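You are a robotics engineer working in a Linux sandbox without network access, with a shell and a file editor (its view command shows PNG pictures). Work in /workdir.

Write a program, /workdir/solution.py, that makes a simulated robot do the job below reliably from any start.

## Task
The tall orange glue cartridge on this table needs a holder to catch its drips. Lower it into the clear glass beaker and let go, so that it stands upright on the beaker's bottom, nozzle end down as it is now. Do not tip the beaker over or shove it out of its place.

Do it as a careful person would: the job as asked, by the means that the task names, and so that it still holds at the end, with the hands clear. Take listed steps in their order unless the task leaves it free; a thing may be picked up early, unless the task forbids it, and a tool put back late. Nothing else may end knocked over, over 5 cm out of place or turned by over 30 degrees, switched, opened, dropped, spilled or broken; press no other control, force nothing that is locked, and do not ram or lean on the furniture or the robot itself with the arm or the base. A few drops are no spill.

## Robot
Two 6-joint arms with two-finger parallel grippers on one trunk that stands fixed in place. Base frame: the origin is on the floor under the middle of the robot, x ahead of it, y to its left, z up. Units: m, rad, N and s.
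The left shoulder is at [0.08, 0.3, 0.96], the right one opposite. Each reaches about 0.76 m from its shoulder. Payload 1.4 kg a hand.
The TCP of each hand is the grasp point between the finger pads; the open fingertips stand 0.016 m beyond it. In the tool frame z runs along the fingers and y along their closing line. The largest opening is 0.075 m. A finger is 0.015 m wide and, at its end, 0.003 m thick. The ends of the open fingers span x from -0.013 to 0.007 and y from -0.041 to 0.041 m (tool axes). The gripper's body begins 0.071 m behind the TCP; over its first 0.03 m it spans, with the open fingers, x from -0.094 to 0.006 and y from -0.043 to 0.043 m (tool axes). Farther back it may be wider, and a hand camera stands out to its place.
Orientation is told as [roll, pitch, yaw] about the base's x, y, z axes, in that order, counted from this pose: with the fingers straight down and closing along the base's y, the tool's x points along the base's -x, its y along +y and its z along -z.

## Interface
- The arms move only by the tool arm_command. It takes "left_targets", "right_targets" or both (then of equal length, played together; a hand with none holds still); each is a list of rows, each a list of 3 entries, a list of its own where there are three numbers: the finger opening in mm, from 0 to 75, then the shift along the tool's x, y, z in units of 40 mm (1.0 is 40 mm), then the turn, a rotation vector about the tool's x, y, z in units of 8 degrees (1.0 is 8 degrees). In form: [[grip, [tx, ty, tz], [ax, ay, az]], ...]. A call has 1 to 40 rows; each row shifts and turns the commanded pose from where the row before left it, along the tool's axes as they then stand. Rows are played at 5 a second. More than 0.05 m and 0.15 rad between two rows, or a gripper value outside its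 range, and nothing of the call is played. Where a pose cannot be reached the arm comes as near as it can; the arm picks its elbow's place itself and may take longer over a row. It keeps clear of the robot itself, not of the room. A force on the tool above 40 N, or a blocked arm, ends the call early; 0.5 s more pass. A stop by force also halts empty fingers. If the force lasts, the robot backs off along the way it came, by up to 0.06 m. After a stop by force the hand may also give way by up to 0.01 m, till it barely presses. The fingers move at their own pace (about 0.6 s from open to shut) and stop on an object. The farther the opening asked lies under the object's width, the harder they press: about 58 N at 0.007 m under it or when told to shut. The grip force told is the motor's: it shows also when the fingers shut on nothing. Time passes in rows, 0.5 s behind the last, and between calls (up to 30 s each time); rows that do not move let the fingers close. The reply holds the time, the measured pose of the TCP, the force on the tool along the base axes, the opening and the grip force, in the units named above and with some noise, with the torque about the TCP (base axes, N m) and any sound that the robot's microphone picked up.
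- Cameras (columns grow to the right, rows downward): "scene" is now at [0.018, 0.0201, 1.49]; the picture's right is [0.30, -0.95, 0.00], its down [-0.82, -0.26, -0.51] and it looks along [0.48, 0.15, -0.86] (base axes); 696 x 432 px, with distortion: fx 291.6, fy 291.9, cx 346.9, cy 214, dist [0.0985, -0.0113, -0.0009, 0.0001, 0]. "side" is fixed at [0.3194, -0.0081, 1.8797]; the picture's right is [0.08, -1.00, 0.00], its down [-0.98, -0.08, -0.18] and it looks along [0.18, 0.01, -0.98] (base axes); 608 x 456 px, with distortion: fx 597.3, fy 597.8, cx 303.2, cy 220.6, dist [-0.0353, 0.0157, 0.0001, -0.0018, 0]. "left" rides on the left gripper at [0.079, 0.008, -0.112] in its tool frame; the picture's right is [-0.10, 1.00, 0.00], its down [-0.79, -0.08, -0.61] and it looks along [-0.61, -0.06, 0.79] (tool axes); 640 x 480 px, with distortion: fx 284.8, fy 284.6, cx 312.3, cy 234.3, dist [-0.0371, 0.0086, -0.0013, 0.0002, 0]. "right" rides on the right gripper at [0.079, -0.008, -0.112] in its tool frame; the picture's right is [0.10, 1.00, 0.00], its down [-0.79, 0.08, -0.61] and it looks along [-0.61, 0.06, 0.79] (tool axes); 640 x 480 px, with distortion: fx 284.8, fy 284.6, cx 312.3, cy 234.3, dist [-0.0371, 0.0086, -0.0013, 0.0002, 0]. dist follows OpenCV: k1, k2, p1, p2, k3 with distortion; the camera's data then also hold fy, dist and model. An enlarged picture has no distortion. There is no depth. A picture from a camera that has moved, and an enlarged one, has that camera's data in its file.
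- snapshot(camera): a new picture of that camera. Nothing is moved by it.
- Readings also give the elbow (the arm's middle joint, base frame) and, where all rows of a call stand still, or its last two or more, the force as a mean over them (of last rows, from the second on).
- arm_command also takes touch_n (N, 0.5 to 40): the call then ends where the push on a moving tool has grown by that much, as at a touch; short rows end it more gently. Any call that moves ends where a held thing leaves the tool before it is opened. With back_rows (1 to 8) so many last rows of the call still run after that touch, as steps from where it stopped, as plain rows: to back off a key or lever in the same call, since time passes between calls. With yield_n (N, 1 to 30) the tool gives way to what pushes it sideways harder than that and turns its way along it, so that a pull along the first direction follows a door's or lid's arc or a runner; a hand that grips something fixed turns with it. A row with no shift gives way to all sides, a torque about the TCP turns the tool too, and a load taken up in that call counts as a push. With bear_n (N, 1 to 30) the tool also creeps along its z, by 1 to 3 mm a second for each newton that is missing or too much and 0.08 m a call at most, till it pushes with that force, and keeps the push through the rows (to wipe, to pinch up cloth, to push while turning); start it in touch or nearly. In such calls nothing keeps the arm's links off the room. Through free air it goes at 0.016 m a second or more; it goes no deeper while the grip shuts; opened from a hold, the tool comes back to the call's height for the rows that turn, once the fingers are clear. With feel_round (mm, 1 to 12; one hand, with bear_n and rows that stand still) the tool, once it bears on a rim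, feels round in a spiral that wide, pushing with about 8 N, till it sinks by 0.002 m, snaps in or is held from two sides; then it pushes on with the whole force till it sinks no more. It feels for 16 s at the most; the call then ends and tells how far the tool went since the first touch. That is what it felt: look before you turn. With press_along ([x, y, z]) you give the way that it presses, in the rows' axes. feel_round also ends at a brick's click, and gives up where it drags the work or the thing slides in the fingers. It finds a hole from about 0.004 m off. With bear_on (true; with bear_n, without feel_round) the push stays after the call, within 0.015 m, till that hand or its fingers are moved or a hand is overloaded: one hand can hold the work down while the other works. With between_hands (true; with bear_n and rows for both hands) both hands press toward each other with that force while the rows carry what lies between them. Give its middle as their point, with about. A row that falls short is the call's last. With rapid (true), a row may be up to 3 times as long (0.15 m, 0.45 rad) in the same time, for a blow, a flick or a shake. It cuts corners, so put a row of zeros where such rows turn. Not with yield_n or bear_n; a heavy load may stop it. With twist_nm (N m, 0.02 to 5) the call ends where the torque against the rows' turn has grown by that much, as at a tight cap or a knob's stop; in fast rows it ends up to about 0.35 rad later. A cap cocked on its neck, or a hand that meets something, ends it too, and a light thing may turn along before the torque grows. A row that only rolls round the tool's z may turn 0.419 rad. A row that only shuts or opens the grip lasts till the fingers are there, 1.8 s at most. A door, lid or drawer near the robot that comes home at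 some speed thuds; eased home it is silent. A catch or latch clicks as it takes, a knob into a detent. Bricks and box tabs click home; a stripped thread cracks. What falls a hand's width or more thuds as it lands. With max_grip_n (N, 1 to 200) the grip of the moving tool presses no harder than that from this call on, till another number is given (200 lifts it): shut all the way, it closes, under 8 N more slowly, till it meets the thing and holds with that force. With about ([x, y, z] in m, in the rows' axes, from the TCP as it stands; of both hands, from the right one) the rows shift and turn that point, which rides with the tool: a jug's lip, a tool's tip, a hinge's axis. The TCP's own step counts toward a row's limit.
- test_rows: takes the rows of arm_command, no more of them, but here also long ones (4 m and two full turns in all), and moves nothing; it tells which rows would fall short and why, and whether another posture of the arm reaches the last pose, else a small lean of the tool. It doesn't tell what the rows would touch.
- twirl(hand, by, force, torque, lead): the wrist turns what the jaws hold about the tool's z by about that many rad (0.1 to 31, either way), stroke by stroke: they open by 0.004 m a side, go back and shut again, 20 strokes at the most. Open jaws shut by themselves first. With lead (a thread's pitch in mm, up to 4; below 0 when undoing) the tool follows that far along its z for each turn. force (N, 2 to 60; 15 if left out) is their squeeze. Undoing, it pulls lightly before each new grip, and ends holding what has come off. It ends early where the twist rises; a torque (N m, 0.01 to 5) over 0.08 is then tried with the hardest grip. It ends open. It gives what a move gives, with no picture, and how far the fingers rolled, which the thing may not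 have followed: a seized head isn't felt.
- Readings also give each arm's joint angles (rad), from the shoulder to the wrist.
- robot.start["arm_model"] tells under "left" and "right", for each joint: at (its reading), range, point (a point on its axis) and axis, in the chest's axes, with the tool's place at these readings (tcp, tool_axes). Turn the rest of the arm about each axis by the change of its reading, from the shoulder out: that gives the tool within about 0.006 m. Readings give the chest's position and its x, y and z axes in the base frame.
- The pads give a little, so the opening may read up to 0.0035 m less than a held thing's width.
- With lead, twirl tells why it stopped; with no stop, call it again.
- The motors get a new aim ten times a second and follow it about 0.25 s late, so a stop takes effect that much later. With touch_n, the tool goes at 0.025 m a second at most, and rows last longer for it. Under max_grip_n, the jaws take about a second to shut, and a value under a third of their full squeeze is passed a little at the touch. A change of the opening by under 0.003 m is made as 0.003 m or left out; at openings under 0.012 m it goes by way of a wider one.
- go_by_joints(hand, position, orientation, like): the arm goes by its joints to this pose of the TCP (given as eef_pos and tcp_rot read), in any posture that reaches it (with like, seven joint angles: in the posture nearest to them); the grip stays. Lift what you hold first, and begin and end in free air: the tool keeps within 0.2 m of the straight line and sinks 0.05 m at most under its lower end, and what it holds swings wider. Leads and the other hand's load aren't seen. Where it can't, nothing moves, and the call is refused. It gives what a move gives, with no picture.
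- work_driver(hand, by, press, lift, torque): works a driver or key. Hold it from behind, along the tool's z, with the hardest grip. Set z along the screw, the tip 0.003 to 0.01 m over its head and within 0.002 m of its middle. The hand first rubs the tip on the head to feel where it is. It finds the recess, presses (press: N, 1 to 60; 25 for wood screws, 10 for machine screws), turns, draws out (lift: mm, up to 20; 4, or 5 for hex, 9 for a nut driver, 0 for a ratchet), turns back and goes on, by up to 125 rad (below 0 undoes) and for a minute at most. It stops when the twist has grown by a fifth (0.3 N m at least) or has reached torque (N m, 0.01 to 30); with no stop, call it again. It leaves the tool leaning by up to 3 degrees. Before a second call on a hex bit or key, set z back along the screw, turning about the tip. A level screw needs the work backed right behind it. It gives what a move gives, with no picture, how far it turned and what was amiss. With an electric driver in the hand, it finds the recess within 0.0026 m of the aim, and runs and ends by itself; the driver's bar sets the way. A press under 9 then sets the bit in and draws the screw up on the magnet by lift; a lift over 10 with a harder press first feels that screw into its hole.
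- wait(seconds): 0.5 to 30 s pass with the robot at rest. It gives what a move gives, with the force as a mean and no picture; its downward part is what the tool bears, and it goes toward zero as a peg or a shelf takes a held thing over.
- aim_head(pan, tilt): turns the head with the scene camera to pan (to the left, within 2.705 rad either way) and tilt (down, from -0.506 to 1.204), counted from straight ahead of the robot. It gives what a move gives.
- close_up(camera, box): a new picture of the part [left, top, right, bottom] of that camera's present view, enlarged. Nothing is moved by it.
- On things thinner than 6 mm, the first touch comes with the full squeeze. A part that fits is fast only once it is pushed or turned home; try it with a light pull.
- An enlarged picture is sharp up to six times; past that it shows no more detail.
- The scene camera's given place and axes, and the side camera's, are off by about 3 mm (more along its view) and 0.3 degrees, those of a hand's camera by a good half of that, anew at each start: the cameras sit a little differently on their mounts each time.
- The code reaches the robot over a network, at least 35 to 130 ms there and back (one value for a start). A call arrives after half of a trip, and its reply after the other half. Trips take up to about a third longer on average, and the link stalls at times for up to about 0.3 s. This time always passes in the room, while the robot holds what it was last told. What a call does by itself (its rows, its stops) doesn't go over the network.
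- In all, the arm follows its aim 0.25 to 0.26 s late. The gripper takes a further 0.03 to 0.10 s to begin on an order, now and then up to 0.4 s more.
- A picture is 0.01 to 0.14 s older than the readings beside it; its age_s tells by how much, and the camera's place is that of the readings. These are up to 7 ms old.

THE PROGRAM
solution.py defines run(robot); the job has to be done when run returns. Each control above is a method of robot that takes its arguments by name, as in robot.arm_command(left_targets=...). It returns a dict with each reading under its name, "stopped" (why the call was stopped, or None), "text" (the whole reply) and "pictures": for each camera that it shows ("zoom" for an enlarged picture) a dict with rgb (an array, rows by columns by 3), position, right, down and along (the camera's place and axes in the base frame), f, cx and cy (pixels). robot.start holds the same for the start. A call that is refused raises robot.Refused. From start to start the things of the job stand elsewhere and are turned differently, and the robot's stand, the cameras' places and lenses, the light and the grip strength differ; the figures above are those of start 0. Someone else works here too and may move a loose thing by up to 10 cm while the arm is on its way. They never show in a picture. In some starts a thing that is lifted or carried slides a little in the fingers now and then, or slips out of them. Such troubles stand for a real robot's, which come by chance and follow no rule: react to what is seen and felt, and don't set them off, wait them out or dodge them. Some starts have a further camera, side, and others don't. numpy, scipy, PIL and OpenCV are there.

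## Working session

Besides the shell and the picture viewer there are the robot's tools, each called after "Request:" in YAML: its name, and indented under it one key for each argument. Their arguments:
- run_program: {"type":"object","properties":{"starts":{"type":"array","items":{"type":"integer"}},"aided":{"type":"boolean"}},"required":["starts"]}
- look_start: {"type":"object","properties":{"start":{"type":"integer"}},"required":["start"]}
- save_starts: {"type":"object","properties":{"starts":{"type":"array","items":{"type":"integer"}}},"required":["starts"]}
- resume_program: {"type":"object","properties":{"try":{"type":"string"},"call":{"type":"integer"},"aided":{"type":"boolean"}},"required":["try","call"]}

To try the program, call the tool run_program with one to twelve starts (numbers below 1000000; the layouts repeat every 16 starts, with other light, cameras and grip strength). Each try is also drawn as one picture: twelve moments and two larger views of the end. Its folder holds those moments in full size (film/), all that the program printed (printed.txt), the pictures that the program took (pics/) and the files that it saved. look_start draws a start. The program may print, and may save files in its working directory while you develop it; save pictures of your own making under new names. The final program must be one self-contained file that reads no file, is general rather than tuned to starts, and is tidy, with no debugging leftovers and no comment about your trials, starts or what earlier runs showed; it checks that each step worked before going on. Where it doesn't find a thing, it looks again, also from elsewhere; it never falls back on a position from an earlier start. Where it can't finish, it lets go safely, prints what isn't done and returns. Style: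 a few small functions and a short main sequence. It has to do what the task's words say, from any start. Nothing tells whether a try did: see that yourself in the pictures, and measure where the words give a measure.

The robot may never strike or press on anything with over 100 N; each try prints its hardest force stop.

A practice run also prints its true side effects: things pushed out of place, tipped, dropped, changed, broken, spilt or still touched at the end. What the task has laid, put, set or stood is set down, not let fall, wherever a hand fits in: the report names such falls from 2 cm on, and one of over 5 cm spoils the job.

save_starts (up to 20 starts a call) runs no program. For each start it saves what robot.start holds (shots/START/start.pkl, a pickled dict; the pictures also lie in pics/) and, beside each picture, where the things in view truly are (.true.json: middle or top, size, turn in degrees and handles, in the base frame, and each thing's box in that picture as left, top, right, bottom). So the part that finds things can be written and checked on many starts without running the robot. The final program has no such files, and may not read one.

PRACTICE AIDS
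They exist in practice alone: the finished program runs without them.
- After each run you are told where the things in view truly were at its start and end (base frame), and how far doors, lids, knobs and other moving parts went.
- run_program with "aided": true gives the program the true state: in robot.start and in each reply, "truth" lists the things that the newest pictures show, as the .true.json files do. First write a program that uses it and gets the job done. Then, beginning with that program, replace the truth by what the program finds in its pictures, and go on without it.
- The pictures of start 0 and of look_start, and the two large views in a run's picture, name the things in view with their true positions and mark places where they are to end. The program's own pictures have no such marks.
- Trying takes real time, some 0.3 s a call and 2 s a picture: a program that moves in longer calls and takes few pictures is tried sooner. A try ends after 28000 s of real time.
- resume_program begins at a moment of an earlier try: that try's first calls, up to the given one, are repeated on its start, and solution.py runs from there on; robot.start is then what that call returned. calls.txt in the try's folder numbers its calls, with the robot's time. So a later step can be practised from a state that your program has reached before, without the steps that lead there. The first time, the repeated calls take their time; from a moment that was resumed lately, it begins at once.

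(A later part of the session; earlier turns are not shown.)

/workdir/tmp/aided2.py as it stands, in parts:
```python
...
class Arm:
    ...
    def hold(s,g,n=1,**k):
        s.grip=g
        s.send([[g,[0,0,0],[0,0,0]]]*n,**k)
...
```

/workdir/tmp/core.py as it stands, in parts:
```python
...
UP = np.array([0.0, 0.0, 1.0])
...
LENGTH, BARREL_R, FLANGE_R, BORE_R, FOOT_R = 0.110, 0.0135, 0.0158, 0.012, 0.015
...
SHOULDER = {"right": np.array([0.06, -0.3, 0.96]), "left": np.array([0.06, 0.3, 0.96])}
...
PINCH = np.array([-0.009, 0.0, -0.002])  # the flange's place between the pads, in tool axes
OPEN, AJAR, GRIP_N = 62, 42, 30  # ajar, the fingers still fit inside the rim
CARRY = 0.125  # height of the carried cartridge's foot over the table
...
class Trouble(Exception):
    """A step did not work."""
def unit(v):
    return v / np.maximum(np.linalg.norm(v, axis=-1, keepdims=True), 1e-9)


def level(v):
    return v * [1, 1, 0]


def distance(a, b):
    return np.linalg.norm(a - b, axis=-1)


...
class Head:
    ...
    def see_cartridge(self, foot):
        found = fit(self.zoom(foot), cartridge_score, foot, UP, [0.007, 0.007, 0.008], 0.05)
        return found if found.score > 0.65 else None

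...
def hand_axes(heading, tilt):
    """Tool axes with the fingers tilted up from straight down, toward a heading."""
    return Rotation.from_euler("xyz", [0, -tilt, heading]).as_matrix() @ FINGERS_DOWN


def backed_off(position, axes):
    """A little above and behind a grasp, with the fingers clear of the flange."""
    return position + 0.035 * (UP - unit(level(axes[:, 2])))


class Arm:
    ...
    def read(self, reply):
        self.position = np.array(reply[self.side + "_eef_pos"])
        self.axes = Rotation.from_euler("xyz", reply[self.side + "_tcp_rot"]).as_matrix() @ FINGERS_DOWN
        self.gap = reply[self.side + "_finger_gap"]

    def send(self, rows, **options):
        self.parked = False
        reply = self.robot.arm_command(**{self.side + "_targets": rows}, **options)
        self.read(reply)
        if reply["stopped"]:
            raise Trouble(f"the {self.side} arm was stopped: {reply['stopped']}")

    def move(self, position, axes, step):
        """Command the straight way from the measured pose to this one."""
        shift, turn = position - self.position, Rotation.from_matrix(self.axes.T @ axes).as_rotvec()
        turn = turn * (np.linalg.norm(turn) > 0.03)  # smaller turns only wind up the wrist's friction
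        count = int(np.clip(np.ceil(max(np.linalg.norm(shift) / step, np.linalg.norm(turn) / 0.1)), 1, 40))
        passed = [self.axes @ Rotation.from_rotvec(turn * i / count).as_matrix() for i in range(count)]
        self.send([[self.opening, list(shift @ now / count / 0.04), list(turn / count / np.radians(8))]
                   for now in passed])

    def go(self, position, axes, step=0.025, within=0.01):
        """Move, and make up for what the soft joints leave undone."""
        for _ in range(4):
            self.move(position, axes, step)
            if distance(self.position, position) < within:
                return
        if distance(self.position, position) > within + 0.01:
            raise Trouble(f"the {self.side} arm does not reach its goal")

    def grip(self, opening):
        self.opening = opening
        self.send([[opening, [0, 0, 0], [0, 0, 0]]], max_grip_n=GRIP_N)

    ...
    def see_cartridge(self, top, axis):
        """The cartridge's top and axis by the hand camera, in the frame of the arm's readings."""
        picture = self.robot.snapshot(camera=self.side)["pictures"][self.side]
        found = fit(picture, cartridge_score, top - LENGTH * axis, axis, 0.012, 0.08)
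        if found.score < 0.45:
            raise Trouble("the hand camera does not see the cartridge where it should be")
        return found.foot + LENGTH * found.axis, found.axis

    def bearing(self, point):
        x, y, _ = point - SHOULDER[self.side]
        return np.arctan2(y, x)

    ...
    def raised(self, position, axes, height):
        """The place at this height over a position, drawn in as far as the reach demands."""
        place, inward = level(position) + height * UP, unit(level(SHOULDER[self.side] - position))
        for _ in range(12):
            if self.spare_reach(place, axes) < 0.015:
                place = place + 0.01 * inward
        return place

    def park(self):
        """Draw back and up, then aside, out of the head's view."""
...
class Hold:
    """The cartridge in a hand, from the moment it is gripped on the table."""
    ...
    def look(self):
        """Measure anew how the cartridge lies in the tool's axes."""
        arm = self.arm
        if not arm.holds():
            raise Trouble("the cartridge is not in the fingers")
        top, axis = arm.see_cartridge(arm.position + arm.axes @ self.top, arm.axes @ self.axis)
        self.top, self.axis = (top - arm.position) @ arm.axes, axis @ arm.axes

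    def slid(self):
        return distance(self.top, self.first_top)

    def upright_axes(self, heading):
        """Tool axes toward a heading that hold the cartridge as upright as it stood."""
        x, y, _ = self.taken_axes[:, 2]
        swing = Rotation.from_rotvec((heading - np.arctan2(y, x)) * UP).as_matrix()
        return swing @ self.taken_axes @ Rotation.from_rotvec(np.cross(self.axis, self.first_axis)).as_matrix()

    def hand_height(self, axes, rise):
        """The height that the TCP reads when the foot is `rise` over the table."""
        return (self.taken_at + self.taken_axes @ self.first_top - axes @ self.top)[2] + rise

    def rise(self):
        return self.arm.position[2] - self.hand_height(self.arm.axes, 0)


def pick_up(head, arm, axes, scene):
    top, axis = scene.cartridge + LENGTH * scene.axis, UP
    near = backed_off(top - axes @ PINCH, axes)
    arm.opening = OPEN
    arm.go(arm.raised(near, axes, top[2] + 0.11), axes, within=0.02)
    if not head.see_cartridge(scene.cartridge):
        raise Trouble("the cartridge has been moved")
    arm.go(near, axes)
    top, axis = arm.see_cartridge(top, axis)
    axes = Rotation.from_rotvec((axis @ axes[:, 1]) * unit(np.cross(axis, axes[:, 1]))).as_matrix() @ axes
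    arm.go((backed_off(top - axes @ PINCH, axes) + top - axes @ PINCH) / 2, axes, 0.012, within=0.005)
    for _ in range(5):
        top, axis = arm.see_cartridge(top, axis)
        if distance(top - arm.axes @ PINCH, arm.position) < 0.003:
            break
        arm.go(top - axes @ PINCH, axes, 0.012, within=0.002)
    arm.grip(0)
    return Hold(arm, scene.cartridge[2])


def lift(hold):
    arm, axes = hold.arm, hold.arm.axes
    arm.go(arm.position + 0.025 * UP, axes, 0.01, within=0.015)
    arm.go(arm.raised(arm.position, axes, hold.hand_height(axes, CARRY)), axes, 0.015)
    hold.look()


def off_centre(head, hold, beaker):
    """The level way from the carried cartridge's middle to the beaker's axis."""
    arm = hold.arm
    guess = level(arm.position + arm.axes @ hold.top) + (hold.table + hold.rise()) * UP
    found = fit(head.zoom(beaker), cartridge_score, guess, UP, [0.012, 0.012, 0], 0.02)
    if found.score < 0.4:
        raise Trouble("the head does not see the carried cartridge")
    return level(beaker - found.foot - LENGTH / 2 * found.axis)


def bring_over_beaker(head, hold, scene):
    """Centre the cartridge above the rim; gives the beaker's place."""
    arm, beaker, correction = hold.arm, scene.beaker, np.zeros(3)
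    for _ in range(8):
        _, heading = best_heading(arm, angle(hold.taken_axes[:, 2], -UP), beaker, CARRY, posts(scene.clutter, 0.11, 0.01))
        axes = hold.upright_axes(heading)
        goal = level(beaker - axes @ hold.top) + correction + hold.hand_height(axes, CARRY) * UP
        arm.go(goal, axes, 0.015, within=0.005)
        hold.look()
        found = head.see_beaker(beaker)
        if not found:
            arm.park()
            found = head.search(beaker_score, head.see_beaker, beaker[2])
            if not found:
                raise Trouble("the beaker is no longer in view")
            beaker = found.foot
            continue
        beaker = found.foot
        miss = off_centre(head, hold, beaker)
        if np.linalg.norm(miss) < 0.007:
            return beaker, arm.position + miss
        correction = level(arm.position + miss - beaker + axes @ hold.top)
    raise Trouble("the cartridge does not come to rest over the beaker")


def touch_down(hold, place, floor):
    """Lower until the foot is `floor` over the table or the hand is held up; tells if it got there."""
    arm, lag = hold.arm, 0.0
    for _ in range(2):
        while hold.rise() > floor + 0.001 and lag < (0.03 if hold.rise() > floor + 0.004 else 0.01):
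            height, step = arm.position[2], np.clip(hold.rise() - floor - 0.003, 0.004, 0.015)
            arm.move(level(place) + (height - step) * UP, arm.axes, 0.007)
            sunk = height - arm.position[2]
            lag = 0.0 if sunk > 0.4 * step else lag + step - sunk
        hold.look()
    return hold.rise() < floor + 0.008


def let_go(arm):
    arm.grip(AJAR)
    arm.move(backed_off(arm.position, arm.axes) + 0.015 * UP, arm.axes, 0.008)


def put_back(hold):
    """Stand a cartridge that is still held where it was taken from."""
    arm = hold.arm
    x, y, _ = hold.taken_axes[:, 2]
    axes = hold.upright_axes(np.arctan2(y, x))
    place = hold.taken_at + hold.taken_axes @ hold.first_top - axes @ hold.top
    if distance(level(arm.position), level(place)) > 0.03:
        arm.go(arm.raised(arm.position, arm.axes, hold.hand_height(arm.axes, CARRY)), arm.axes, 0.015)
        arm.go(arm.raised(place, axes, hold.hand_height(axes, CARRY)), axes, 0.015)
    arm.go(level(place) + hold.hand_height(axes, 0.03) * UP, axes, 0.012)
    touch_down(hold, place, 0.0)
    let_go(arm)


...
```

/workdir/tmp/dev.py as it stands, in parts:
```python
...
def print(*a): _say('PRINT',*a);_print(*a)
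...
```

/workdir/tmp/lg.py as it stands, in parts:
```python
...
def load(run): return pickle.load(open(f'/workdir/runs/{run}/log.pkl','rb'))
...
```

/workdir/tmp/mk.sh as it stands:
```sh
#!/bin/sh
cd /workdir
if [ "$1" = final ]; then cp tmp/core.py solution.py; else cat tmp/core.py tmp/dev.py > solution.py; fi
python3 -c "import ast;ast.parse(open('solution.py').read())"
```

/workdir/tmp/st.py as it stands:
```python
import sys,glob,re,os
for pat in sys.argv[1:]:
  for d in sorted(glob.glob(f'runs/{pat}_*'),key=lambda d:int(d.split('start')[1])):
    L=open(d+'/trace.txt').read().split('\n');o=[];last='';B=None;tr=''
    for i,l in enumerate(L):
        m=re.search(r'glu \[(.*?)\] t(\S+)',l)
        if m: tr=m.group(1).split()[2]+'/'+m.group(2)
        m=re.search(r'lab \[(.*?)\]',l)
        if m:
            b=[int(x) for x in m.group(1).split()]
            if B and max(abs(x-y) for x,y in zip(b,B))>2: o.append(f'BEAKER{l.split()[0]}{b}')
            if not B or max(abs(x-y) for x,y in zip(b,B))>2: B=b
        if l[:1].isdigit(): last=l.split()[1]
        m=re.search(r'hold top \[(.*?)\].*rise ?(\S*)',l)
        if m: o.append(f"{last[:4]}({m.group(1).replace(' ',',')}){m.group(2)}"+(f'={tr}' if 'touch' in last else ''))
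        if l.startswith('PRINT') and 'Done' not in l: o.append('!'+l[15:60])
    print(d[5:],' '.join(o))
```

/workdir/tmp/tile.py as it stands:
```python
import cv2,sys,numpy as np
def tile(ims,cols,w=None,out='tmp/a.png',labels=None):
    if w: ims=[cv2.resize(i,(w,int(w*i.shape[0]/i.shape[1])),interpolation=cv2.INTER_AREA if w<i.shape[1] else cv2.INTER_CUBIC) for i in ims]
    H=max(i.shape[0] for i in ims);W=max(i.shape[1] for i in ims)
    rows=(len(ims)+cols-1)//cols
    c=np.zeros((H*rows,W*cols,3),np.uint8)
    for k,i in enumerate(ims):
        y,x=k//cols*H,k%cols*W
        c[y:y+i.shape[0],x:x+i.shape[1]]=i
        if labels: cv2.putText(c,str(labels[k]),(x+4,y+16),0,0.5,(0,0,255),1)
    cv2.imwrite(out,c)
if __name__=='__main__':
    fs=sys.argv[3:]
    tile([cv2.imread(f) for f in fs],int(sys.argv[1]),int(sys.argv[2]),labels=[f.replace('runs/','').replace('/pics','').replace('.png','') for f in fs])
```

```bash
cd /workdir; for s in 30 34 39; do echo == $s; grep -v "survey\|fit beak" runs/008_start$s/trace.txt | cut -c1-140 | awk '/PRINT/{print;exit}{print}' | tail -n +6 | tail -22; done; grep -n "touch_down" -A1 runs/008_start39/trace.txt | cut -c1-130| tail -24
```

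```text
== 30
23 pick_up/see_cartridge snapshot left glu [661 133 905] t0 lab [541 -51 897] t0
    fit cart foot [663 130 854] mid [661 131 909] lean [-2.6  1. ] s 1.01
24 pick_up/go t25.1 l 1 [654 131 947] [  0. -55.  -5.] gap 0.062 F [12. -4. -0.] 
25 pick_up/go t25.9 l 1 [652 132 946] [  0. -54.  -5.] gap 0.062 F [-1.  0. -3.] 
26 pick_up/go t26.7 l 1 [657 131 965] [  0. -55.  -4.] gap 0.062 F [-3.  0. -3.] 
27 pick_up/go t27.6 l 1 [654 133 953] [  0. -54.  -5.] gap 0.062 F [10. -4.  0.] 
28 pick_up/see_cartridge snapshot left glu [661 133 905] t0 lab [541 -51 897] t0
    fit cart foot [663 130 855] mid [661 131 910] lean [-2.1  1. ] s 1.03
29 pick_up/go t28.8 l 1 [655 133 957] [  0. -54.  -5.] gap 0.062 F [-2. -0. -3.] 
30 pick_up/see_cartridge snapshot left glu [661 133 905] t0 lab [541 -51 897] t0
    fit cart foot [663 130 854] mid [662 131 909] lean [-1.4  0.8] s 1.07
31 pick_up/grip t31.1 l 1 [655 133 957] [  0. -54.  -5.] gap 0.0307 F [-2.  0.  0.] 
32 pick_up/__init__/_look snapshot left glu [661 133 905] t0 lab [541 -51 897] t0
    fit cart foot [663 130 854] mid [663 131 909] lean [-0.7  0.9] s 1.11
    hold top [-10 -1 2] axis [-46.2   0.9 -33.9] rise 
33 lift/go t32.6 l 3 [654 133 978] [  1. -54.  -5.] gap 0.03 F [ 1.  0. -3.] 
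34 lift/go t34.9 l 8 [626 143 1088] [  0. -55.  -5.] gap 0.0299 F [-6.  3. -5.] 
35 lift/_look/look snapshot left glu [631 146 1018] t3 lab [541 -51 897] t0
    fit cart foot [634 146 966] mid [633 144 1021] lean [-0.6 -2.3] s 0.95
    hold top [7 -1 13] axis [-46.4  -2.3 -33.5] rise [111]
36 bring_over_beaker/go t37.5 l 14 [598 76 1084] [ -1. -54. -15.] gap 0.0005 F [-2.  0. -1.] stopped in row 6 (left hand): the held thing le
PRINT Trouble: the left arm was stopped: stopped in row 6 (left hand): the held thing left the tool; the commanded pose is now the measured 
== 34
    fit cart foot [489 91 851] mid [488 92 906] lean [-0.7  1.6] s 1.01
    hold top [-10 1 -2] axis [-44.4   0.2 -36.2] rise 
35 lift/go t34.0 r 3 [484 87 965] [ -2. -49.  45.] gap 0.0304 F [-0. -0. -2.] 
36 lift/go t36.1 r 8 [482 85 1091] [ -2. -50.  45.] gap 0.0304 F [-8. -8. -8.] 
37 lift/go t36.9 r 1 [484 86 1067] [ -2. -49.  45.] gap 0.0304 F [5. 5. 2.] 
38 lift/go t37.7 r 1 [484 86 1093] [ -2. -51.  45.] gap 0.0304 F [-6. -5. -6.] 
39 lift/go t38.7 r 2 [485 87 1056] [ -2. -48.  45.] gap 0.0304 F [8. 8. 4.] 
40 put_back/go t40.8 r 7 [489 93 990] [ -2. -51.  45.] gap 0.0304 F [9. 9. 2.] 
41 put_back/touch_down t41.9 r 3 [485 89 972] [ -2. -51.  45.] gap 0.0304 F [ 5.  4. -0.] 
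42 put_back/touch_down t43.1 r 3 [486 90 964] [ -2. -52.  45.] gap 0.0304 F [3. 3. 1.] 
43 put_back/touch_down t44.1 r 2 [486 90 956] [ -2. -52.  45.] gap 0.0304 F [2. 2. 1.] 
44 put_back/touch_down t44.9 r 1 [485 90 953] [ -2. -52.  45.] gap 0.0304 F [3. 3. 1.] 
45 put_back/touch_down t45.6 r 1 [486 91 953] [ -2. -52.  45.] gap 0.0304 F [4. 3. 3.] 
46 put_back/touch_down/_look snapshot right glu [488 94 906] t2 lab [524 -109 897] t0
    fit cart foot [492 94 852] mid [491 94 907] lean [-1.6 -0.8] s 1.02
    hold top [-9 -1 -3] axis [-44.3  -0.8 -36.3] rise [0]
47 put_back/touch_down/_look snapshot right glu [488 94 906] t2 lab [524 -109 897] t0
    fit cart foot [492 94 852] mid [491 94 906] lean [-1.6 -0.8] s 1.02
    hold top [-9 -1 -3] axis [-44.3  -0.8 -36.3] rise [0]
48 put_back/let_go/grip t47.1 r 1 [486 92 953] [ -2. -52.  45.] gap 0.0424 F [2. 1. 1.] 
49 put_back/let_go t49.3 r 8 [464 71 999] [ -2. -53.  45.] gap 0.0424 F [5. 4. 1.] 
PRINT Trouble: the right arm does not reach its goal.
== 39
12 pick_up/go t16.0 l 18 [555 89 1077] [ -1. -51.  -1.] gap 0.0619 F [-8.  4. -6.] 
13 pick_up/see_cartridge close_up scene glu [594 81 905] t0 lab [400 -87 897] t0
    fit cart foot [594 82 850] mid [595 82 905] lean [ 0.2 -0.3] s 1.04
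14 pick_up/go t17.6 l 4 [555 80 981] [ -0. -50.  -2.] gap 0.0619 F [ 5. -3.  1.] 
15 pick_up/see_cartridge snapshot left glu [594 81 905] t0 lab [400 -87 897] t0
    fit cart foot [598 71 864] mid [596 74 919] lean [-2.9  2.3] s 0.91
16 pick_up/go t18.9 l 2 [569 75 989] [ -3. -51.   0.] gap 0.0619 F [-11.   5.  -3.] 
17 pick_up/go t19.6 l 1 [572 77 987] [ -4. -51.   1.] gap 0.0619 F [-1. -0.  1.] 
18 pick_up/see_cartridge snapshot left glu [594 81 905] t0 lab [400 -87 897] t0
    fit cart foot [600 73 863] mid [597 76 918] lean [-2.8  2.2] s 0.89
19 pick_up/go t21.0 l 3 [588 78 960] [ -4. -50.   1.] gap 0.0619 F [-3.  1. -0.] 
20 pick_up/go t21.8 l 1 [591 76 966] [ -4. -51.   1.] gap 0.0619 F [-6.  2. -1.] 
21 pick_up/see_cartridge snapshot left glu [594 81 905] t0 lab [400 -87 897] t0
    fit cart foot [599 74 862] mid [597 76 917] lean [-2.6  2.1] s 0.93
22 pick_up/grip t24.1 l 1 [592 76 966] [ -4. -51.   1.] gap 0.0304 F [-4.  0.  0.] 
23 pick_up/__init__/_look snapshot left glu [594 80 905] t0 lab [400 -87 897] t0
    fit cart foot [600 72 862] mid [598 74 917] lean [-2.2  1.6] s 0.92
    hold top [-6 -1 -1] axis [-43.   -1.3 -37.9] rise 
24 lift/go t25.6 l 3 [591 77 988] [ -4. -50.   1.] gap 0.0258 F [ 1. -1.  0.] 
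25 lift/go t26.3 l 8 [591 75 989] [ -4. -50.   1.] gap 0.0106 F [ 2. -0.  2.] stopped in row 1 (left hand): the held thing left the tool; th
PRINT Trouble: the left arm was stopped: stopped in row 1 (left hand): the held thing left the tool; the commanded pose is now the measured 
90:62 touch_down t63.3 l 3 [401 -92 1017] [ -4. -48. -43.] gap 0.0304 F [ 2. -1.  1.] 
91:63 touch_down t64.5 l 3 [399 -91 996] [ -4. -48. -43.] gap 0.0304 F [ 1. -1. -1.] 
92:64 touch_down t65.7 l 3 [401 -91 989] [ -4. -48. -43.] gap 0.0304 F [ 0. -0.  1.] 
93:65 touch_down t66.8 l 3 [400 -92 976] [ -4. -49. -43.] gap 0.0304 F [1. 0. 1.] 
94:66 touch_down t67.6 l 1 [400 -91 972] [ -4. -49. -43.] gap 0.0304 F [ 1. -0.  2.] 
95:67 touch_down t68.3 l 1 [401 -93 972] [ -4. -50. -43.] gap 0.0304 F [ 1. -2.  4.] 
96:68 touch_down t69.1 l 1 [403 -95 972] [ -4. -51. -43.] gap 0.0304 F [ 3. -4.  4.] 
97:69 touch_down t69.9 l 1 [402 -94 972] [ -4. -52. -43.] gap 0.0304 F [ 4. -5.  5.] 
98:70 touch_down/_look/look snapshot left glu [405 -90 910] t3 lab [400 -87 897] t0
99-    fit cart foot [405 -106 870] mid [406 -102 925] lean [0.7 4.5] s 0.77
--
101:71 touch_down t70.9 l 1 [401 -94 972] [ -4. -52. -43.] gap 0.0306 F [ 4. -4.  6.] 
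102:72 touch_down t71.6 l 1 [401 -92 972] [ -5. -53. -43.] gap 0.0304 F [ 2. -3.  5.] 
103:73 touch_down/_look/look snapshot left glu [405 -90 910] t4 lab [400 -87 897] t0
104-    fit cart foot [405 -105 870] mid [406 -100 925] lean [0.2 5.3] s 0.76
```

```bash
cd /workdir; cat > tmp/show.py <<'E'
import sys,pickle,cv2,numpy as np
sys.path.insert(0,'/workdir/tmp')
from tile import tile
# show.py WIDTH COLS run:call,call ...
ims=[];lab=[]
for a in sys.argv[3:]:
    r,cs=a.split(':');L=pickle.load(open(f'/workdir/runs/{r}/log.pkl','rb'))
    for c in cs.split(','):
        E=[e for e in L if e[0].split(':')[0]==c] if c.isdigit() else [e for e in L if c in e[0]]
        for e in E: ims.append(e[1]['rgb'][:,:,::-1].copy());lab.append(r[4:]+' '+e[0])
tile(ims,int(sys.argv[2]),int(sys.argv[1]),labels=lab)
E
python3 tmp/show.py 480 4 008_start30:__init__,lift 008_start39:__init__,touch
```

```text
(no output)
```

View /workdir/tmp/a.png

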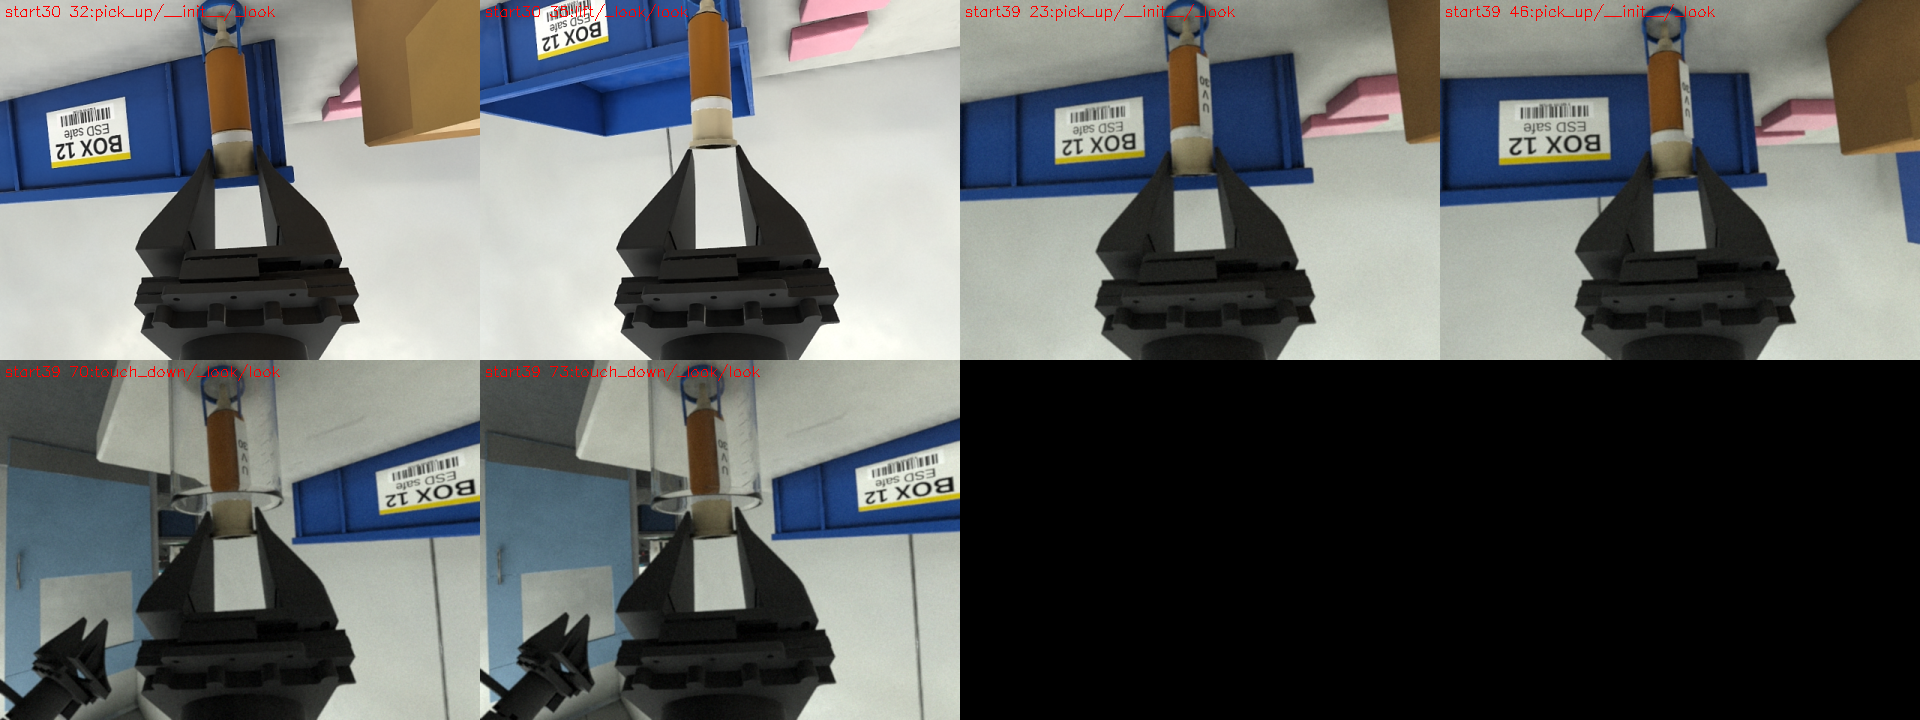

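```bash
cd /workdir; cat tmp/core.py > solution.py; cat >> solution.py <<'E'

import pickle
def run(robot):
    arms=[Arm(robot,s) for s in SHOULDER]
    for a in arms: a.park()
    a=arms[0];D=[];rng=np.random.default_rng(1)
    for P,t in(([0.48,0.0,1.07],0.9),([0.62,-0.05,1.07],1.25)):
        P=np.array(P);R=hand_axes(a.bearing(P),t)
        a.move(P,R,0.025)
        for name,prof in(('one',[1]),('three',[1/3]*3),('ease',[.2,.3,.25,.15,.07,.03]),('eight',[1/8]*8)):
            for k in range(4):
                T=P+rng.uniform(-1,1,3)*[0.012,0.012,0.018]
                e=[a.position-T]
                for it in range(4):
                    d=(T-a.position)@a.axes/0.04
                    a.send([[62,list(d*f),[0,0,0]] for f in prof])
                    e.append(a.position-T)
                D.append((name,t,np.array(e)))
    pickle.dump(D,open('exp.pkl','wb'))
E
```

```text
(no output)
```

Request:
run_program:
  starts: [34,30,17]
  aided: true

```text
start 34: the program ran to its end; ended at 203 s after 134 calls; force stops 0; side effects: none; picture: runs/009_start34/film.png
truly, at the start (base frame, m): glue cartridge middle [0.486, 0.092, 0.905], turned 54.0 degrees; lab beaker middle [0.524, -0.109, 0.897], turned 158.0 degrees; shipping carton middle [0.61, 0.3, 0.9], turned -84.0 degrees
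truly, at the end (base frame, m): glue cartridge middle [0.486, 0.092, 0.905], turned 54.0 degrees; lab beaker middle [0.524, -0.109, 0.897], turned 158.0 degrees; stacking tote middle [0.9, -0.02, 0.91], turned -88.0 degrees; shipping carton middle [0.61, 0.3, 0.9], turned -84.0 degrees; component reel middle [0.589, 0.704, 0.858], turned -91.0 degrees

start 30: the program ran to its end; ended at 210 s after 134 calls; force stops 0; side effects: none; picture: runs/009_start30/film.png
truly, at the start (base frame, m): glue cartridge middle [0.661, 0.133, 0.905], turned 95.0 degrees; lab beaker middle [0.541, -0.051, 0.897], turned 10.0 degrees; shipping carton middle [0.56, 0.3, 0.9], turned -84.0 degrees
truly, at the end (base frame, m): glue cartridge middle [0.661, 0.133, 0.905], turned 95.0 degrees; lab beaker middle [0.541, -0.051, 0.897], turned 10.0 degrees; stacking tote middle [0.85, -0.02, 0.91], turned -88.0 degrees; shipping carton middle [0.56, 0.3, 0.9], turned -84.0 degrees; component reel middle [0.539, 0.704, 0.858], turned -91.0 degrees

start 17: the program ran to its end; ended at 204 s after 134 calls; force stops 0; side effects: none; picture: runs/009_start17/film.png
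truly, at the start (base frame, m): glue cartridge middle [0.698, 0.037, 0.905], turned 93.0 degrees; lab beaker middle [0.676, -0.054, 0.897], turned 6.0 degrees; shipping carton middle [0.61, 0.3, 0.9], turned -84.0 degrees; component reel middle [0.589, 0.704, 0.858], turned -91.0 degrees
truly, at the end (base frame, m): glue cartridge middle [0.698, 0.037, 0.905], turned 93.0 degrees; lab beaker middle [0.676, -0.054, 0.897], turned 6.0 degrees; stacking tote middle [0.9, -0.02, 0.91], turned -88.0 degrees; shipping carton middle [0.61, 0.3, 0.9], turned -84.0 degrees; component reel middle [0.589, 0.704, 0.858], turned -91.0 degrees
```

```bash
cd /workdir; python3 - <<'E'
import pickle,numpy as np
np.set_printoptions(linewidth=200,suppress=True,precision=1)
for s in (34,30,17):
    D=pickle.load(open(f'runs/009_start{s}/exp.pkl','rb'))
    for name in('one','three','ease','eight'):
        E=np.array([e for n,t,e in D if n==name])*1000
        print(s,name.ljust(6),'mean |err| per iteration',np.linalg.norm(E,axis=2).mean(0),'max',np.linalg.norm(E,axis=2).max(0),'| z:',' '.join(str(e[:,2].round().astype(int)) for e in E[[0,1,4,5]]))
E
```

```text
34 one    mean |err| per iteration [19.1  9.6  2.2  2.1  2. ] max [28.7 18.8  3.6  7.6  5.9] | z: [19  3  1 -1 -1] [-11  -4   1   2   2] [-9  4  2 -7 -6] [-10  18   0  -1  -1]
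34 three  mean |err| per iteration [19.5  9.5  5.2  2.5  2. ] max [27.2 13.1  8.8  6.2  4.6] | z: [10 13  2 -1 -1] [-4 -9 -6  5  4] [-8 -9 -7  1  1] [14 11  9 -1 -2]
34 ease   mean |err| per iteration [20.   7.   2.4  1.9  2.1] max [29.3 13.   3.8  3.7  4.2] | z: [15 -4  1  1 -4] [-20  -2   0   0   0] [-3  2  1 -2 -2] [-14  -5  -2  -2   0]
34 eight  mean |err| per iteration [18.3  7.8  2.8  1.9  2.1] max [29.9 13.8  4.4  4.2  4.2] | z: [13  1  0 -1 -1] [-15   8   4  -1  -1] [-20  13   4  -3  -3] [ 15 -10  -4   1   2]
30 one    mean |err| per iteration [19.7  6.5  2.   2.4  2.8] max [28.3 16.9  3.3  6.3  6.6] | z: [17  5 -1 -1 -2] [-12  -4   3   3  -4] [-9  2  1 -6 -7] [-11  17   2  -6  -6]
30 three  mean |err| per iteration [19.4  7.8  2.1  1.5  1.4] max [27.5 10.9  3.8  3.4  2.5] | z: [ 8 10  3 -2 -2] [-6 -7  1  1  1] [-4 -8  0  1  0] [14  4  0  0  1]
30 ease   mean |err| per iteration [20.5  5.5  2.8  2.4  2.4] max [29.9 13.1  5.3  4.5  4.5] | z: [15 -4  1 -3 -3] [-19   1   1   0   0] [-3  1  1 -4 -4] [-16  -1   1   1   1]
30 eight  mean |err| per iteration [18.   8.1  2.3  2.1  1.7] max [29.7 12.9  3.8  3.1  2.5] | z: [ 16 -10  -3   2   2] [-12   6   4   1  -1] [-20  12   2  -1  -2] [ 16 -11   0   2   0]
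17 one    mean |err| per iteration [19.3  8.3  2.8  2.3  2.3] max [30.1 15.6  7.1  4.2  4.6] | z: [17  5 -1 -3 -2] [-12   1   1   2   1] [-13   5   0  -2  -3] [-7  6  0 -1  0]
17 three  mean |err| per iteration [19.6  7.3  3.6  3.2  3.6] max [27.9 12.2  9.   6.8  7.5] | z: [ 8 11  8 -7 -7] [-11  -4  -1   4   4] [-11  -8  -9   2   2] [16  8  3  4 -5]
17 ease   mean |err| per iteration [21.2  7.1  3.   2.2  3.1] max [29.6 13.5  6.2  4.7  6.7] | z: [14 -3  2 -4 -5] [-20   3  -1   0   7] [-1  0  0  0  0] [-12  -9  -3   0   4]
17 eight  mean |err| per iteration [18.   8.3  3.5  1.8  2.2] max [28.8 12.5  6.1  4.1  4.7] | z: [17 -8 -4 -1  3] [-11   8   3  -1  -1] [-19   9   3   0  -2] [ 16 -12  -5   4   5]
```

```bash
cd /workdir; python3 - <<'E'
s=open('tmp/core.py').read()
def rep(a,b):
    global s
    assert s.count(a)==1,a
    s=s.replace(a,b)
def block(a,b,new):
    global s
    i=s.index(a);j=s.index(b,i);s=s[:i]+new+s[j:]
rep('''        turn = turn * (np.linalg.norm(turn) > 0.03)  # smaller turns only wind up the wrist's friction
''','')
block('    def go(self','    def grip(','''    def settle(self, position, within):
        """Make up, bit by bit, for what the soft joints have left undone."""
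        for _ in range(7):
            if distance(self.position, position) > within:
                self.move(self.position + 0.7 * (position - self.position), self.axes, 0.005)
        if distance(self.position, position) > within + 0.015:
            raise Trouble(f"the {self.side} arm does not reach its goal")

    def go(self, position, axes, step=0.025, within=0.015):
        self.move(position, axes, step)
        self.settle(position, within)

''')
block('    def slid(self)','    def upright_axes','''    def secure(self):
        """Whether the flange is still well up between the pads."""
        return (PINCH - self.top) @ self.axis < 0.009

''')
block('def pick_up','def off_centre','''def pick_up(head, arm, axes, scene):
    top, axis = scene.cartridge + LENGTH * scene.axis, UP
    near = backed_off(top - axes @ PINCH, axes)
    arm.opening = OPEN
    arm.go(arm.raised(near, axes, top[2] + 0.11), axes, within=0.02)
    if not head.see_cartridge(scene.cartridge):
        raise Trouble("the cartridge has been moved")
    arm.go(near + 0.01 * UP, axes)
    top, axis = arm.see_cartridge(top, axis)
    axes = Rotation.from_rotvec((axis @ axes[:, 1]) * unit(np.cross(axis, axes[:, 1]))).as_matrix() @ axes
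    arm.go(backed_off(top - axes @ PINCH, axes, 0.02), axes, 0.008, within=0.008)
    for _ in range(4):
        top, axis = arm.see_cartridge(top, axis)
        if distance(top - arm.axes @ PINCH, arm.position) < 0.003:
            break
        arm.settle(top - arm.axes @ PINCH, 0.002)
    arm.grip(0)
    return Hold(arm, scene.cartridge[2])


def lift(hold):
    """Straight up off the table, then on to the carrying height; the hold is checked after each."""
    arm, axes = hold.arm, hold.arm.axes
    for goal in (arm.position + 0.04 * UP, arm.raised(arm.position, axes, arm.position[2] + CARRY)):
        arm.go(goal, axes, 0.012)
        hold.look()
        if not hold.secure():
            raise Trouble("the cartridge has slid down in the fingers")


''')
rep('''def backed_off(position, axes):
    """A little above and behind a grasp, with the fingers clear of the flange."""
    return position + 0.035 * (UP''','''def backed_off(position, axes, by=0.035):
    """A little above and behind a grasp."""
    return position + by * (UP''')
rep("arm.go(goal, axes, 0.015, within=0.005)","arm.go(goal, axes, 0.015, within=0.008)")
block('def touch_down','def let_go','''def touch_down(hold, place, floor):
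    """Lower until the foot is `floor` over the table or the hand is held up; tells if it got there."""
    arm, lag = hold.arm, 0.0
    while hold.rise() > floor + 0.0015 and lag < (0.007 if hold.rise() < floor + 0.007 else 0.025):
        height, step = arm.position[2], np.clip(0.7 * (hold.rise() - floor), 0.004, 0.015)
        arm.move(level(place) + (height - step) * UP, arm.axes, 0.007)
        sunk = height - arm.position[2]
        lag = 0.0 if sunk > 0.4 * step else lag + step - sunk
        if lag > 0.007:
            hold.look()
    if lag:
        arm.move(arm.position + lag * UP, arm.axes, 0.007)
    hold.look()
    return hold.rise() < floor + 0.01


''')
rep("OPEN, AJAR, GRIP_N = 62, 42, 30","OPEN, AJAR, GRIP_N = 62, 41, 30")
rep('''    arm.go(level(place) + hold.hand_height(axes, 0.03) * UP, axes, 0.012)
    touch_down(hold, place, 0.0)''','''    if hold.rise() > 0.04:
        arm.go(level(place) + hold.hand_height(axes, 0.03) * UP, axes, 0.012)
    touch_down(hold, place, 0.0)''')
rep("distance(level(arm.position), level(place)) > 0.03:","distance(level(arm.position), level(place)) > 0.06:")
open('tmp/core.py','w').write(s)
E
tmp/mk.sh
```

```text
(no output)
```

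Request:
run_program:
  starts: [30,39,3,43,44,45,46,47,48,49,50,51]
  aided: true

```text
start 30: the program ran to its end; ended at 65 s after 64 calls; force stops 0; side effects: none; picture: runs/010_start30/film.png
truly, at the start (base frame, m): glue cartridge middle [0.661, 0.133, 0.905], turned 95.0 degrees; lab beaker middle [0.541, -0.051, 0.897], turned 10.0 degrees; shipping carton middle [0.56, 0.3, 0.9], turned -84.0 degrees
truly, at the end (base frame, m): glue cartridge middle [0.545, -0.052, 0.909], turned 67.0 degrees; lab beaker middle [0.541, -0.051, 0.897], turned 10.0 degrees; shipping carton middle [0.56, 0.3, 0.9], turned -84.0 degrees; component reel middle [0.539, 0.704, 0.858], turned -91.0 degrees
Done: the cartridge stands upright in the beaker.

start 39: the program ran to its end; ended at 90 s after 91 calls; force stops 0; side effects: none; picture: runs/010_start39/film.png
truly, at the start (base frame, m): glue cartridge middle [0.594, 0.081, 0.905], turned -140.0 degrees; lab beaker middle [0.4, -0.087, 0.897], turned 112.0 degrees; shipping carton middle [0.51, 0.3, 0.9], turned -84.0 degrees; component reel middle [0.489, 0.704, 0.858], turned -91.0 degrees; foam pad middle [0.75, 0.32, 0.863]
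truly, at the end (base frame, m): glue cartridge middle [0.408, -0.091, 0.909], turned 177.0 degrees; lab beaker middle [0.4, -0.087, 0.897], turned 112.0 degrees; shipping carton middle [0.51, 0.3, 0.9], turned -84.0 degrees; component reel middle [0.489, 0.704, 0.858], turned -91.0 degrees; marker pen middle [0.707, 0.55, 0.859], turned -60.0 degrees
Trouble: the left arm was stopped: stopped in row 4 (left hand): the held thing left the tool; the commanded pose is now the measured one.
Done: the cartridge stands upright in the beaker.

start 3: the program ran to its end; ended at 48 s after 49 calls; force stops 0; side effects: none; picture: runs/010_start3/film.png
truly, at the start (base frame, m): glue cartridge middle [0.466, -0.134, 0.905], turned 141.0 degrees; lab beaker middle [0.484, -0.308, 0.897], turned -107.0 degrees; shipping carton middle [0.51, 0.25, 0.9], turned -84.0 degrees; component reel middle [0.489, 0.654, 0.858], turned -91.0 degrees; foam pad middle [0.75, 0.27, 0.863]
truly, at the end (base frame, m): glue cartridge middle [0.482, -0.311, 0.909], turned 114.0 degrees; lab beaker middle [0.484, -0.308, 0.897], turned -107.0 degrees; shipping carton middle [0.51, 0.25, 0.9], turned -84.0 degrees; component reel middle [0.489, 0.654, 0.858], turned -91.0 degrees
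Done: the cartridge stands upright in the beaker.

start 43: the program ran to its end; ended at 61 s after 61 calls; force stops 0; side effects: none; picture: runs/010_start43/film.png
truly, at the start (base frame, m): glue cartridge middle [0.659, 0.025, 0.905], turned 30.0 degrees; lab beaker middle [0.541, -0.13, 0.897], turned -7.0 degrees; shipping carton middle [0.56, 0.25, 0.9], turned -84.0 degrees; component reel middle [0.539, 0.654, 0.858], turned -91.0 degrees
truly, at the end (base frame, m): glue cartridge middle [0.543, -0.129, 0.909], turned 26.0 degrees; lab beaker middle [0.541, -0.13, 0.897], turned -7.0 degrees; shipping carton middle [0.56, 0.25, 0.9], turned -84.0 degrees; component reel middle [0.539, 0.654, 0.858], turned -91.0 degrees
Done: the cartridge stands upright in the beaker.

start 44: the program ran to its end; ended at 56 s after 56 calls; force stops 0; side effects: none; picture: runs/010_start44/film.png
truly, at the start (base frame, m): glue cartridge middle [0.405, 0.087, 0.905], turned 101.0 degrees; lab beaker middle [0.537, -0.089, 0.897], turned 130.0 degrees; shipping carton middle [0.51, 0.3, 0.9], turned -84.0 degrees; foam pad middle [0.75, 0.32, 0.863]; component reel middle [0.489, 0.704, 0.858], turned -91.0 degrees
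truly, at the end (base frame, m): glue cartridge middle [0.536, -0.087, 0.909], turned 75.0 degrees; lab beaker middle [0.537, -0.089, 0.897], turned 129.0 degrees; shipping carton middle [0.51, 0.3, 0.9], turned -84.0 degrees; component reel middle [0.489, 0.704, 0.858], turned -91.0 degrees
Done: the cartridge stands upright in the beaker.

start 45: the program ran to its end; ended at 61 s after 61 calls; force stops 0; side effects: none; picture: runs/010_start45/film.png
truly, at the start (base frame, m): glue cartridge middle [0.443, 0.104, 0.905], turned 164.0 degrees; lab beaker middle [0.513, -0.05, 0.897], turned 132.0 degrees; shipping carton middle [0.51, 0.3, 0.9], turned -84.0 degrees; component reel middle [0.489, 0.704, 0.858], turned -91.0 degrees; foam pad middle [0.75, 0.32, 0.863]
truly, at the end (base frame, m): glue cartridge middle [0.513, -0.049, 0.909], turned 145.0 degrees; lab beaker middle [0.513, -0.05, 0.897], turned 132.0 degrees; shipping carton middle [0.51, 0.3, 0.9], turned -84.0 degrees; component reel middle [0.489, 0.704, 0.858], turned -91.0 degrees; marker pen middle [0.707, 0.55, 0.859], turned -60.0 degrees
Done: the cartridge stands upright in the beaker.

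start 46: the program ran to its end; ended at 56 s after 54 calls; force stops 0; side effects: none; picture: runs/010_start46/film.png
truly, at the start (base frame, m): glue cartridge middle [0.661, 0.133, 0.905], turned 95.0 degrees; lab beaker middle [0.541, -0.051, 0.897], turned 10.0 degrees; shipping carton middle [0.56, 0.3, 0.9], turned -84.0 degrees
truly, at the end (base frame, m): glue cartridge middle [0.542, -0.052, 0.909], turned 56.0 degrees; lab beaker middle [0.541, -0.051, 0.897], turned 10.0 degrees; shipping carton middle [0.56, 0.3, 0.9], turned -84.0 degrees; component reel middle [0.539, 0.704, 0.858], turned -91.0 degrees
Done: the cartridge stands upright in the beaker.

start 47: the program ran to its end; ended at 64 s after 60 calls; force stops 0; side effects: none; picture: runs/010_start47/film.png
truly, at the start (base frame, m): glue cartridge middle [0.534, 0.118, 0.905], turned 145.0 degrees; lab beaker middle [0.592, -0.127, 0.897], turned 124.0 degrees; shipping carton middle [0.61, 0.35, 0.9], turned -84.0 degrees
truly, at the end (base frame, m): glue cartridge middle [0.591, -0.124, 0.909], turned 124.0 degrees; lab beaker middle [0.592, -0.127, 0.897], turned 124.0 degrees; shipping carton middle [0.61, 0.35, 0.9], turned -84.0 degrees; component reel middle [0.589, 0.754, 0.858], turned -91.0 degrees
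Done: the cartridge stands upright in the beaker.

start 48: the program ran to its end; ended at 59 s after 65 calls; force stops 0; side effects: none; picture: runs/010_start48/film.png
truly, at the start (base frame, m): glue cartridge middle [0.625, 0.078, 0.905], turned 23.0 degrees; lab beaker middle [0.533, 0.075, 0.897], turned -153.0 degrees; shipping carton middle [0.61, 0.35, 0.9], turned -84.0 degrees
truly, at the end (base frame, m): glue cartridge middle [0.533, 0.074, 0.909], turned 30.0 degrees; lab beaker middle [0.533, 0.075, 0.897], turned -153.0 degrees; shipping carton middle [0.61, 0.35, 0.9], turned -84.0 degrees; component reel middle [0.589, 0.754, 0.858], turned -91.0 degrees
Done: the cartridge stands upright in the beaker.

start 49: the program ran to its end; ended at 57 s after 57 calls; force stops 0; side effects: none; picture: runs/010_start49/film.png
truly, at the start (base frame, m): glue cartridge middle [0.698, 0.037, 0.905], turned 93.0 degrees; lab beaker middle [0.676, -0.054, 0.897], turned 6.0 degrees; shipping carton middle [0.61, 0.3, 0.9], turned -84.0 degrees
truly, at the end (base frame, m): glue cartridge middle [0.68, -0.059, 0.909], turned 82.0 degrees; lab beaker middle [0.676, -0.054, 0.897], turned 6.0 degrees; shipping carton middle [0.61, 0.3, 0.9], turned -84.0 degrees; component reel middle [0.589, 0.704, 0.858], turned -91.0 degrees
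Done: the cartridge stands upright in the beaker.

start 50: the program ran to its end; ended at 56 s after 53 calls; force stops 0; side effects: none; picture: runs/010_start50/film.png
truly, at the start (base frame, m): glue cartridge middle [0.486, 0.092, 0.905], turned 54.0 degrees; lab beaker middle [0.524, -0.109, 0.897], turned 158.0 degrees; shipping carton middle [0.61, 0.3, 0.9], turned -84.0 degrees
truly, at the end (base frame, m): glue cartridge middle [0.522, -0.108, 0.909], turned 35.0 degrees; lab beaker middle [0.524, -0.109, 0.897], turned 158.0 degrees; shipping carton middle [0.61, 0.3, 0.9], turned -84.0 degrees; component reel middle [0.589, 0.704, 0.858], turned -91.0 degrees
Done: the cartridge stands upright in the beaker.

start 51: the program ran to its end; ended at 51 s after 54 calls; force stops 0; side effects: none; picture: runs/010_start51/film.png
truly, at the start (base frame, m): glue cartridge middle [0.466, -0.134, 0.905], turned 141.0 degrees; lab beaker middle [0.484, -0.308, 0.897], turned -107.0 degrees; shipping carton middle [0.51, 0.25, 0.9], turned -84.0 degrees; component reel middle [0.489, 0.654, 0.858], turned -91.0 degrees; foam pad middle [0.75, 0.27, 0.863]
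truly, at the end (base frame, m): glue cartridge middle [0.484, -0.309, 0.909], turned 114.0 degrees; lab beaker middle [0.484, -0.308, 0.897], turned -107.0 degrees; shipping carton middle [0.51, 0.25, 0.9], turned -84.0 degrees; component reel middle [0.489, 0.654, 0.858], turned -91.0 degrees
Done: the cartridge stands upright in the beaker.
```

```bash
cd /workdir; python3 tmp/st.py 010
```

```text
010_start3 pick(-8,0,-1) lift(-7,-0,-3)[29] lift(-8,-1,-3)[131] brin(-8,-0,-3)[126] touc(-10,1,-1)[6]=910/0
010_start30 pick(-8,-1,1) lift(-8,-1,1)[37] lift(-9,-1,1)[117] brin(-7,-0,4)[120] brin(-7,-1,4)[119] touc(-7,-1,4)[5]=910/1
010_start39 pick(-12,0,-2) !the left arm was stopped: stopped in row 4 (l pick(-8,-1,-0) lift(-8,0,0)[34] lift(-7,0,1)[130] brin(-5,-0,4)[114] brin(-5,-0,4)[129] touc(-7,0,5)[9]=910/4 touc(-7,0,5)[9]=910/4
010_start43 pick(-9,1,-0) lift(-9,1,-1)[30] lift(-9,1,-0)[134] brin(-9,-2,0)[118] brin(-9,1,-0)[126] brin(-10,0,2)[125] touc(-9,0,-0)[4]=910/2
010_start44 pick(-7,-2,-2) lift(-7,-1,-2)[30] lift(-7,-1,-2)[131] brin(-7,-1,-1)[125] brin(-7,-2,-1)[122] touc(-8,-1,-2)[5]=911/1
010_start45 pick(-6,1,0) lift(-6,1,1)[28] lift(-6,1,1)[127] brin(-6,1,1)[119] touc(-9,1,3)[5]=911/1
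010_start46 pick(-8,1,-3) lift(-7,1,-5)[39] lift(-7,1,-5)[131] brin(-8,1,-3)[123] touc(-8,1,-1)[5]=910/3
010_start47 pick(-7,0,-1) lift(-8,1,-2)[29] lift(-7,0,-1)[132] brin(-4,1,0)[120] touc(-3,1,-1)[4]=913/3
010_start48 pick(-11,-1,-1) lift(-10,-1,-3)[38] lift(-11,-0,-3)[122] brin(-11,-1,-3)[125] brin(-11,-1,-3)[126] touc(-13,-1,-4)[7]=910/2
010_start49 pick(-10,-1,-3) lift(-10,-2,-3)[33] lift(-10,-2,-3)[117] brin(-10,-2,-3)[128] brin(-10,-1,-2)[125] touc(-11,-1,-3)[5]=911/4
010_start50 pick(-6,2,-2) lift(-6,1,-2)[32] lift(-6,1,-2)[127] brin(-6,2,-2)[117] touc(-7,2,-3)[5]=911/0
010_start51 pick(-6,1,-3) lift(-6,0,-3)[28] lift(-6,1,-3)[129] brin(-7,0,-3)[127] brin(-6,0,-3)[122] touc(-13,0,4)[4]=909/1
```

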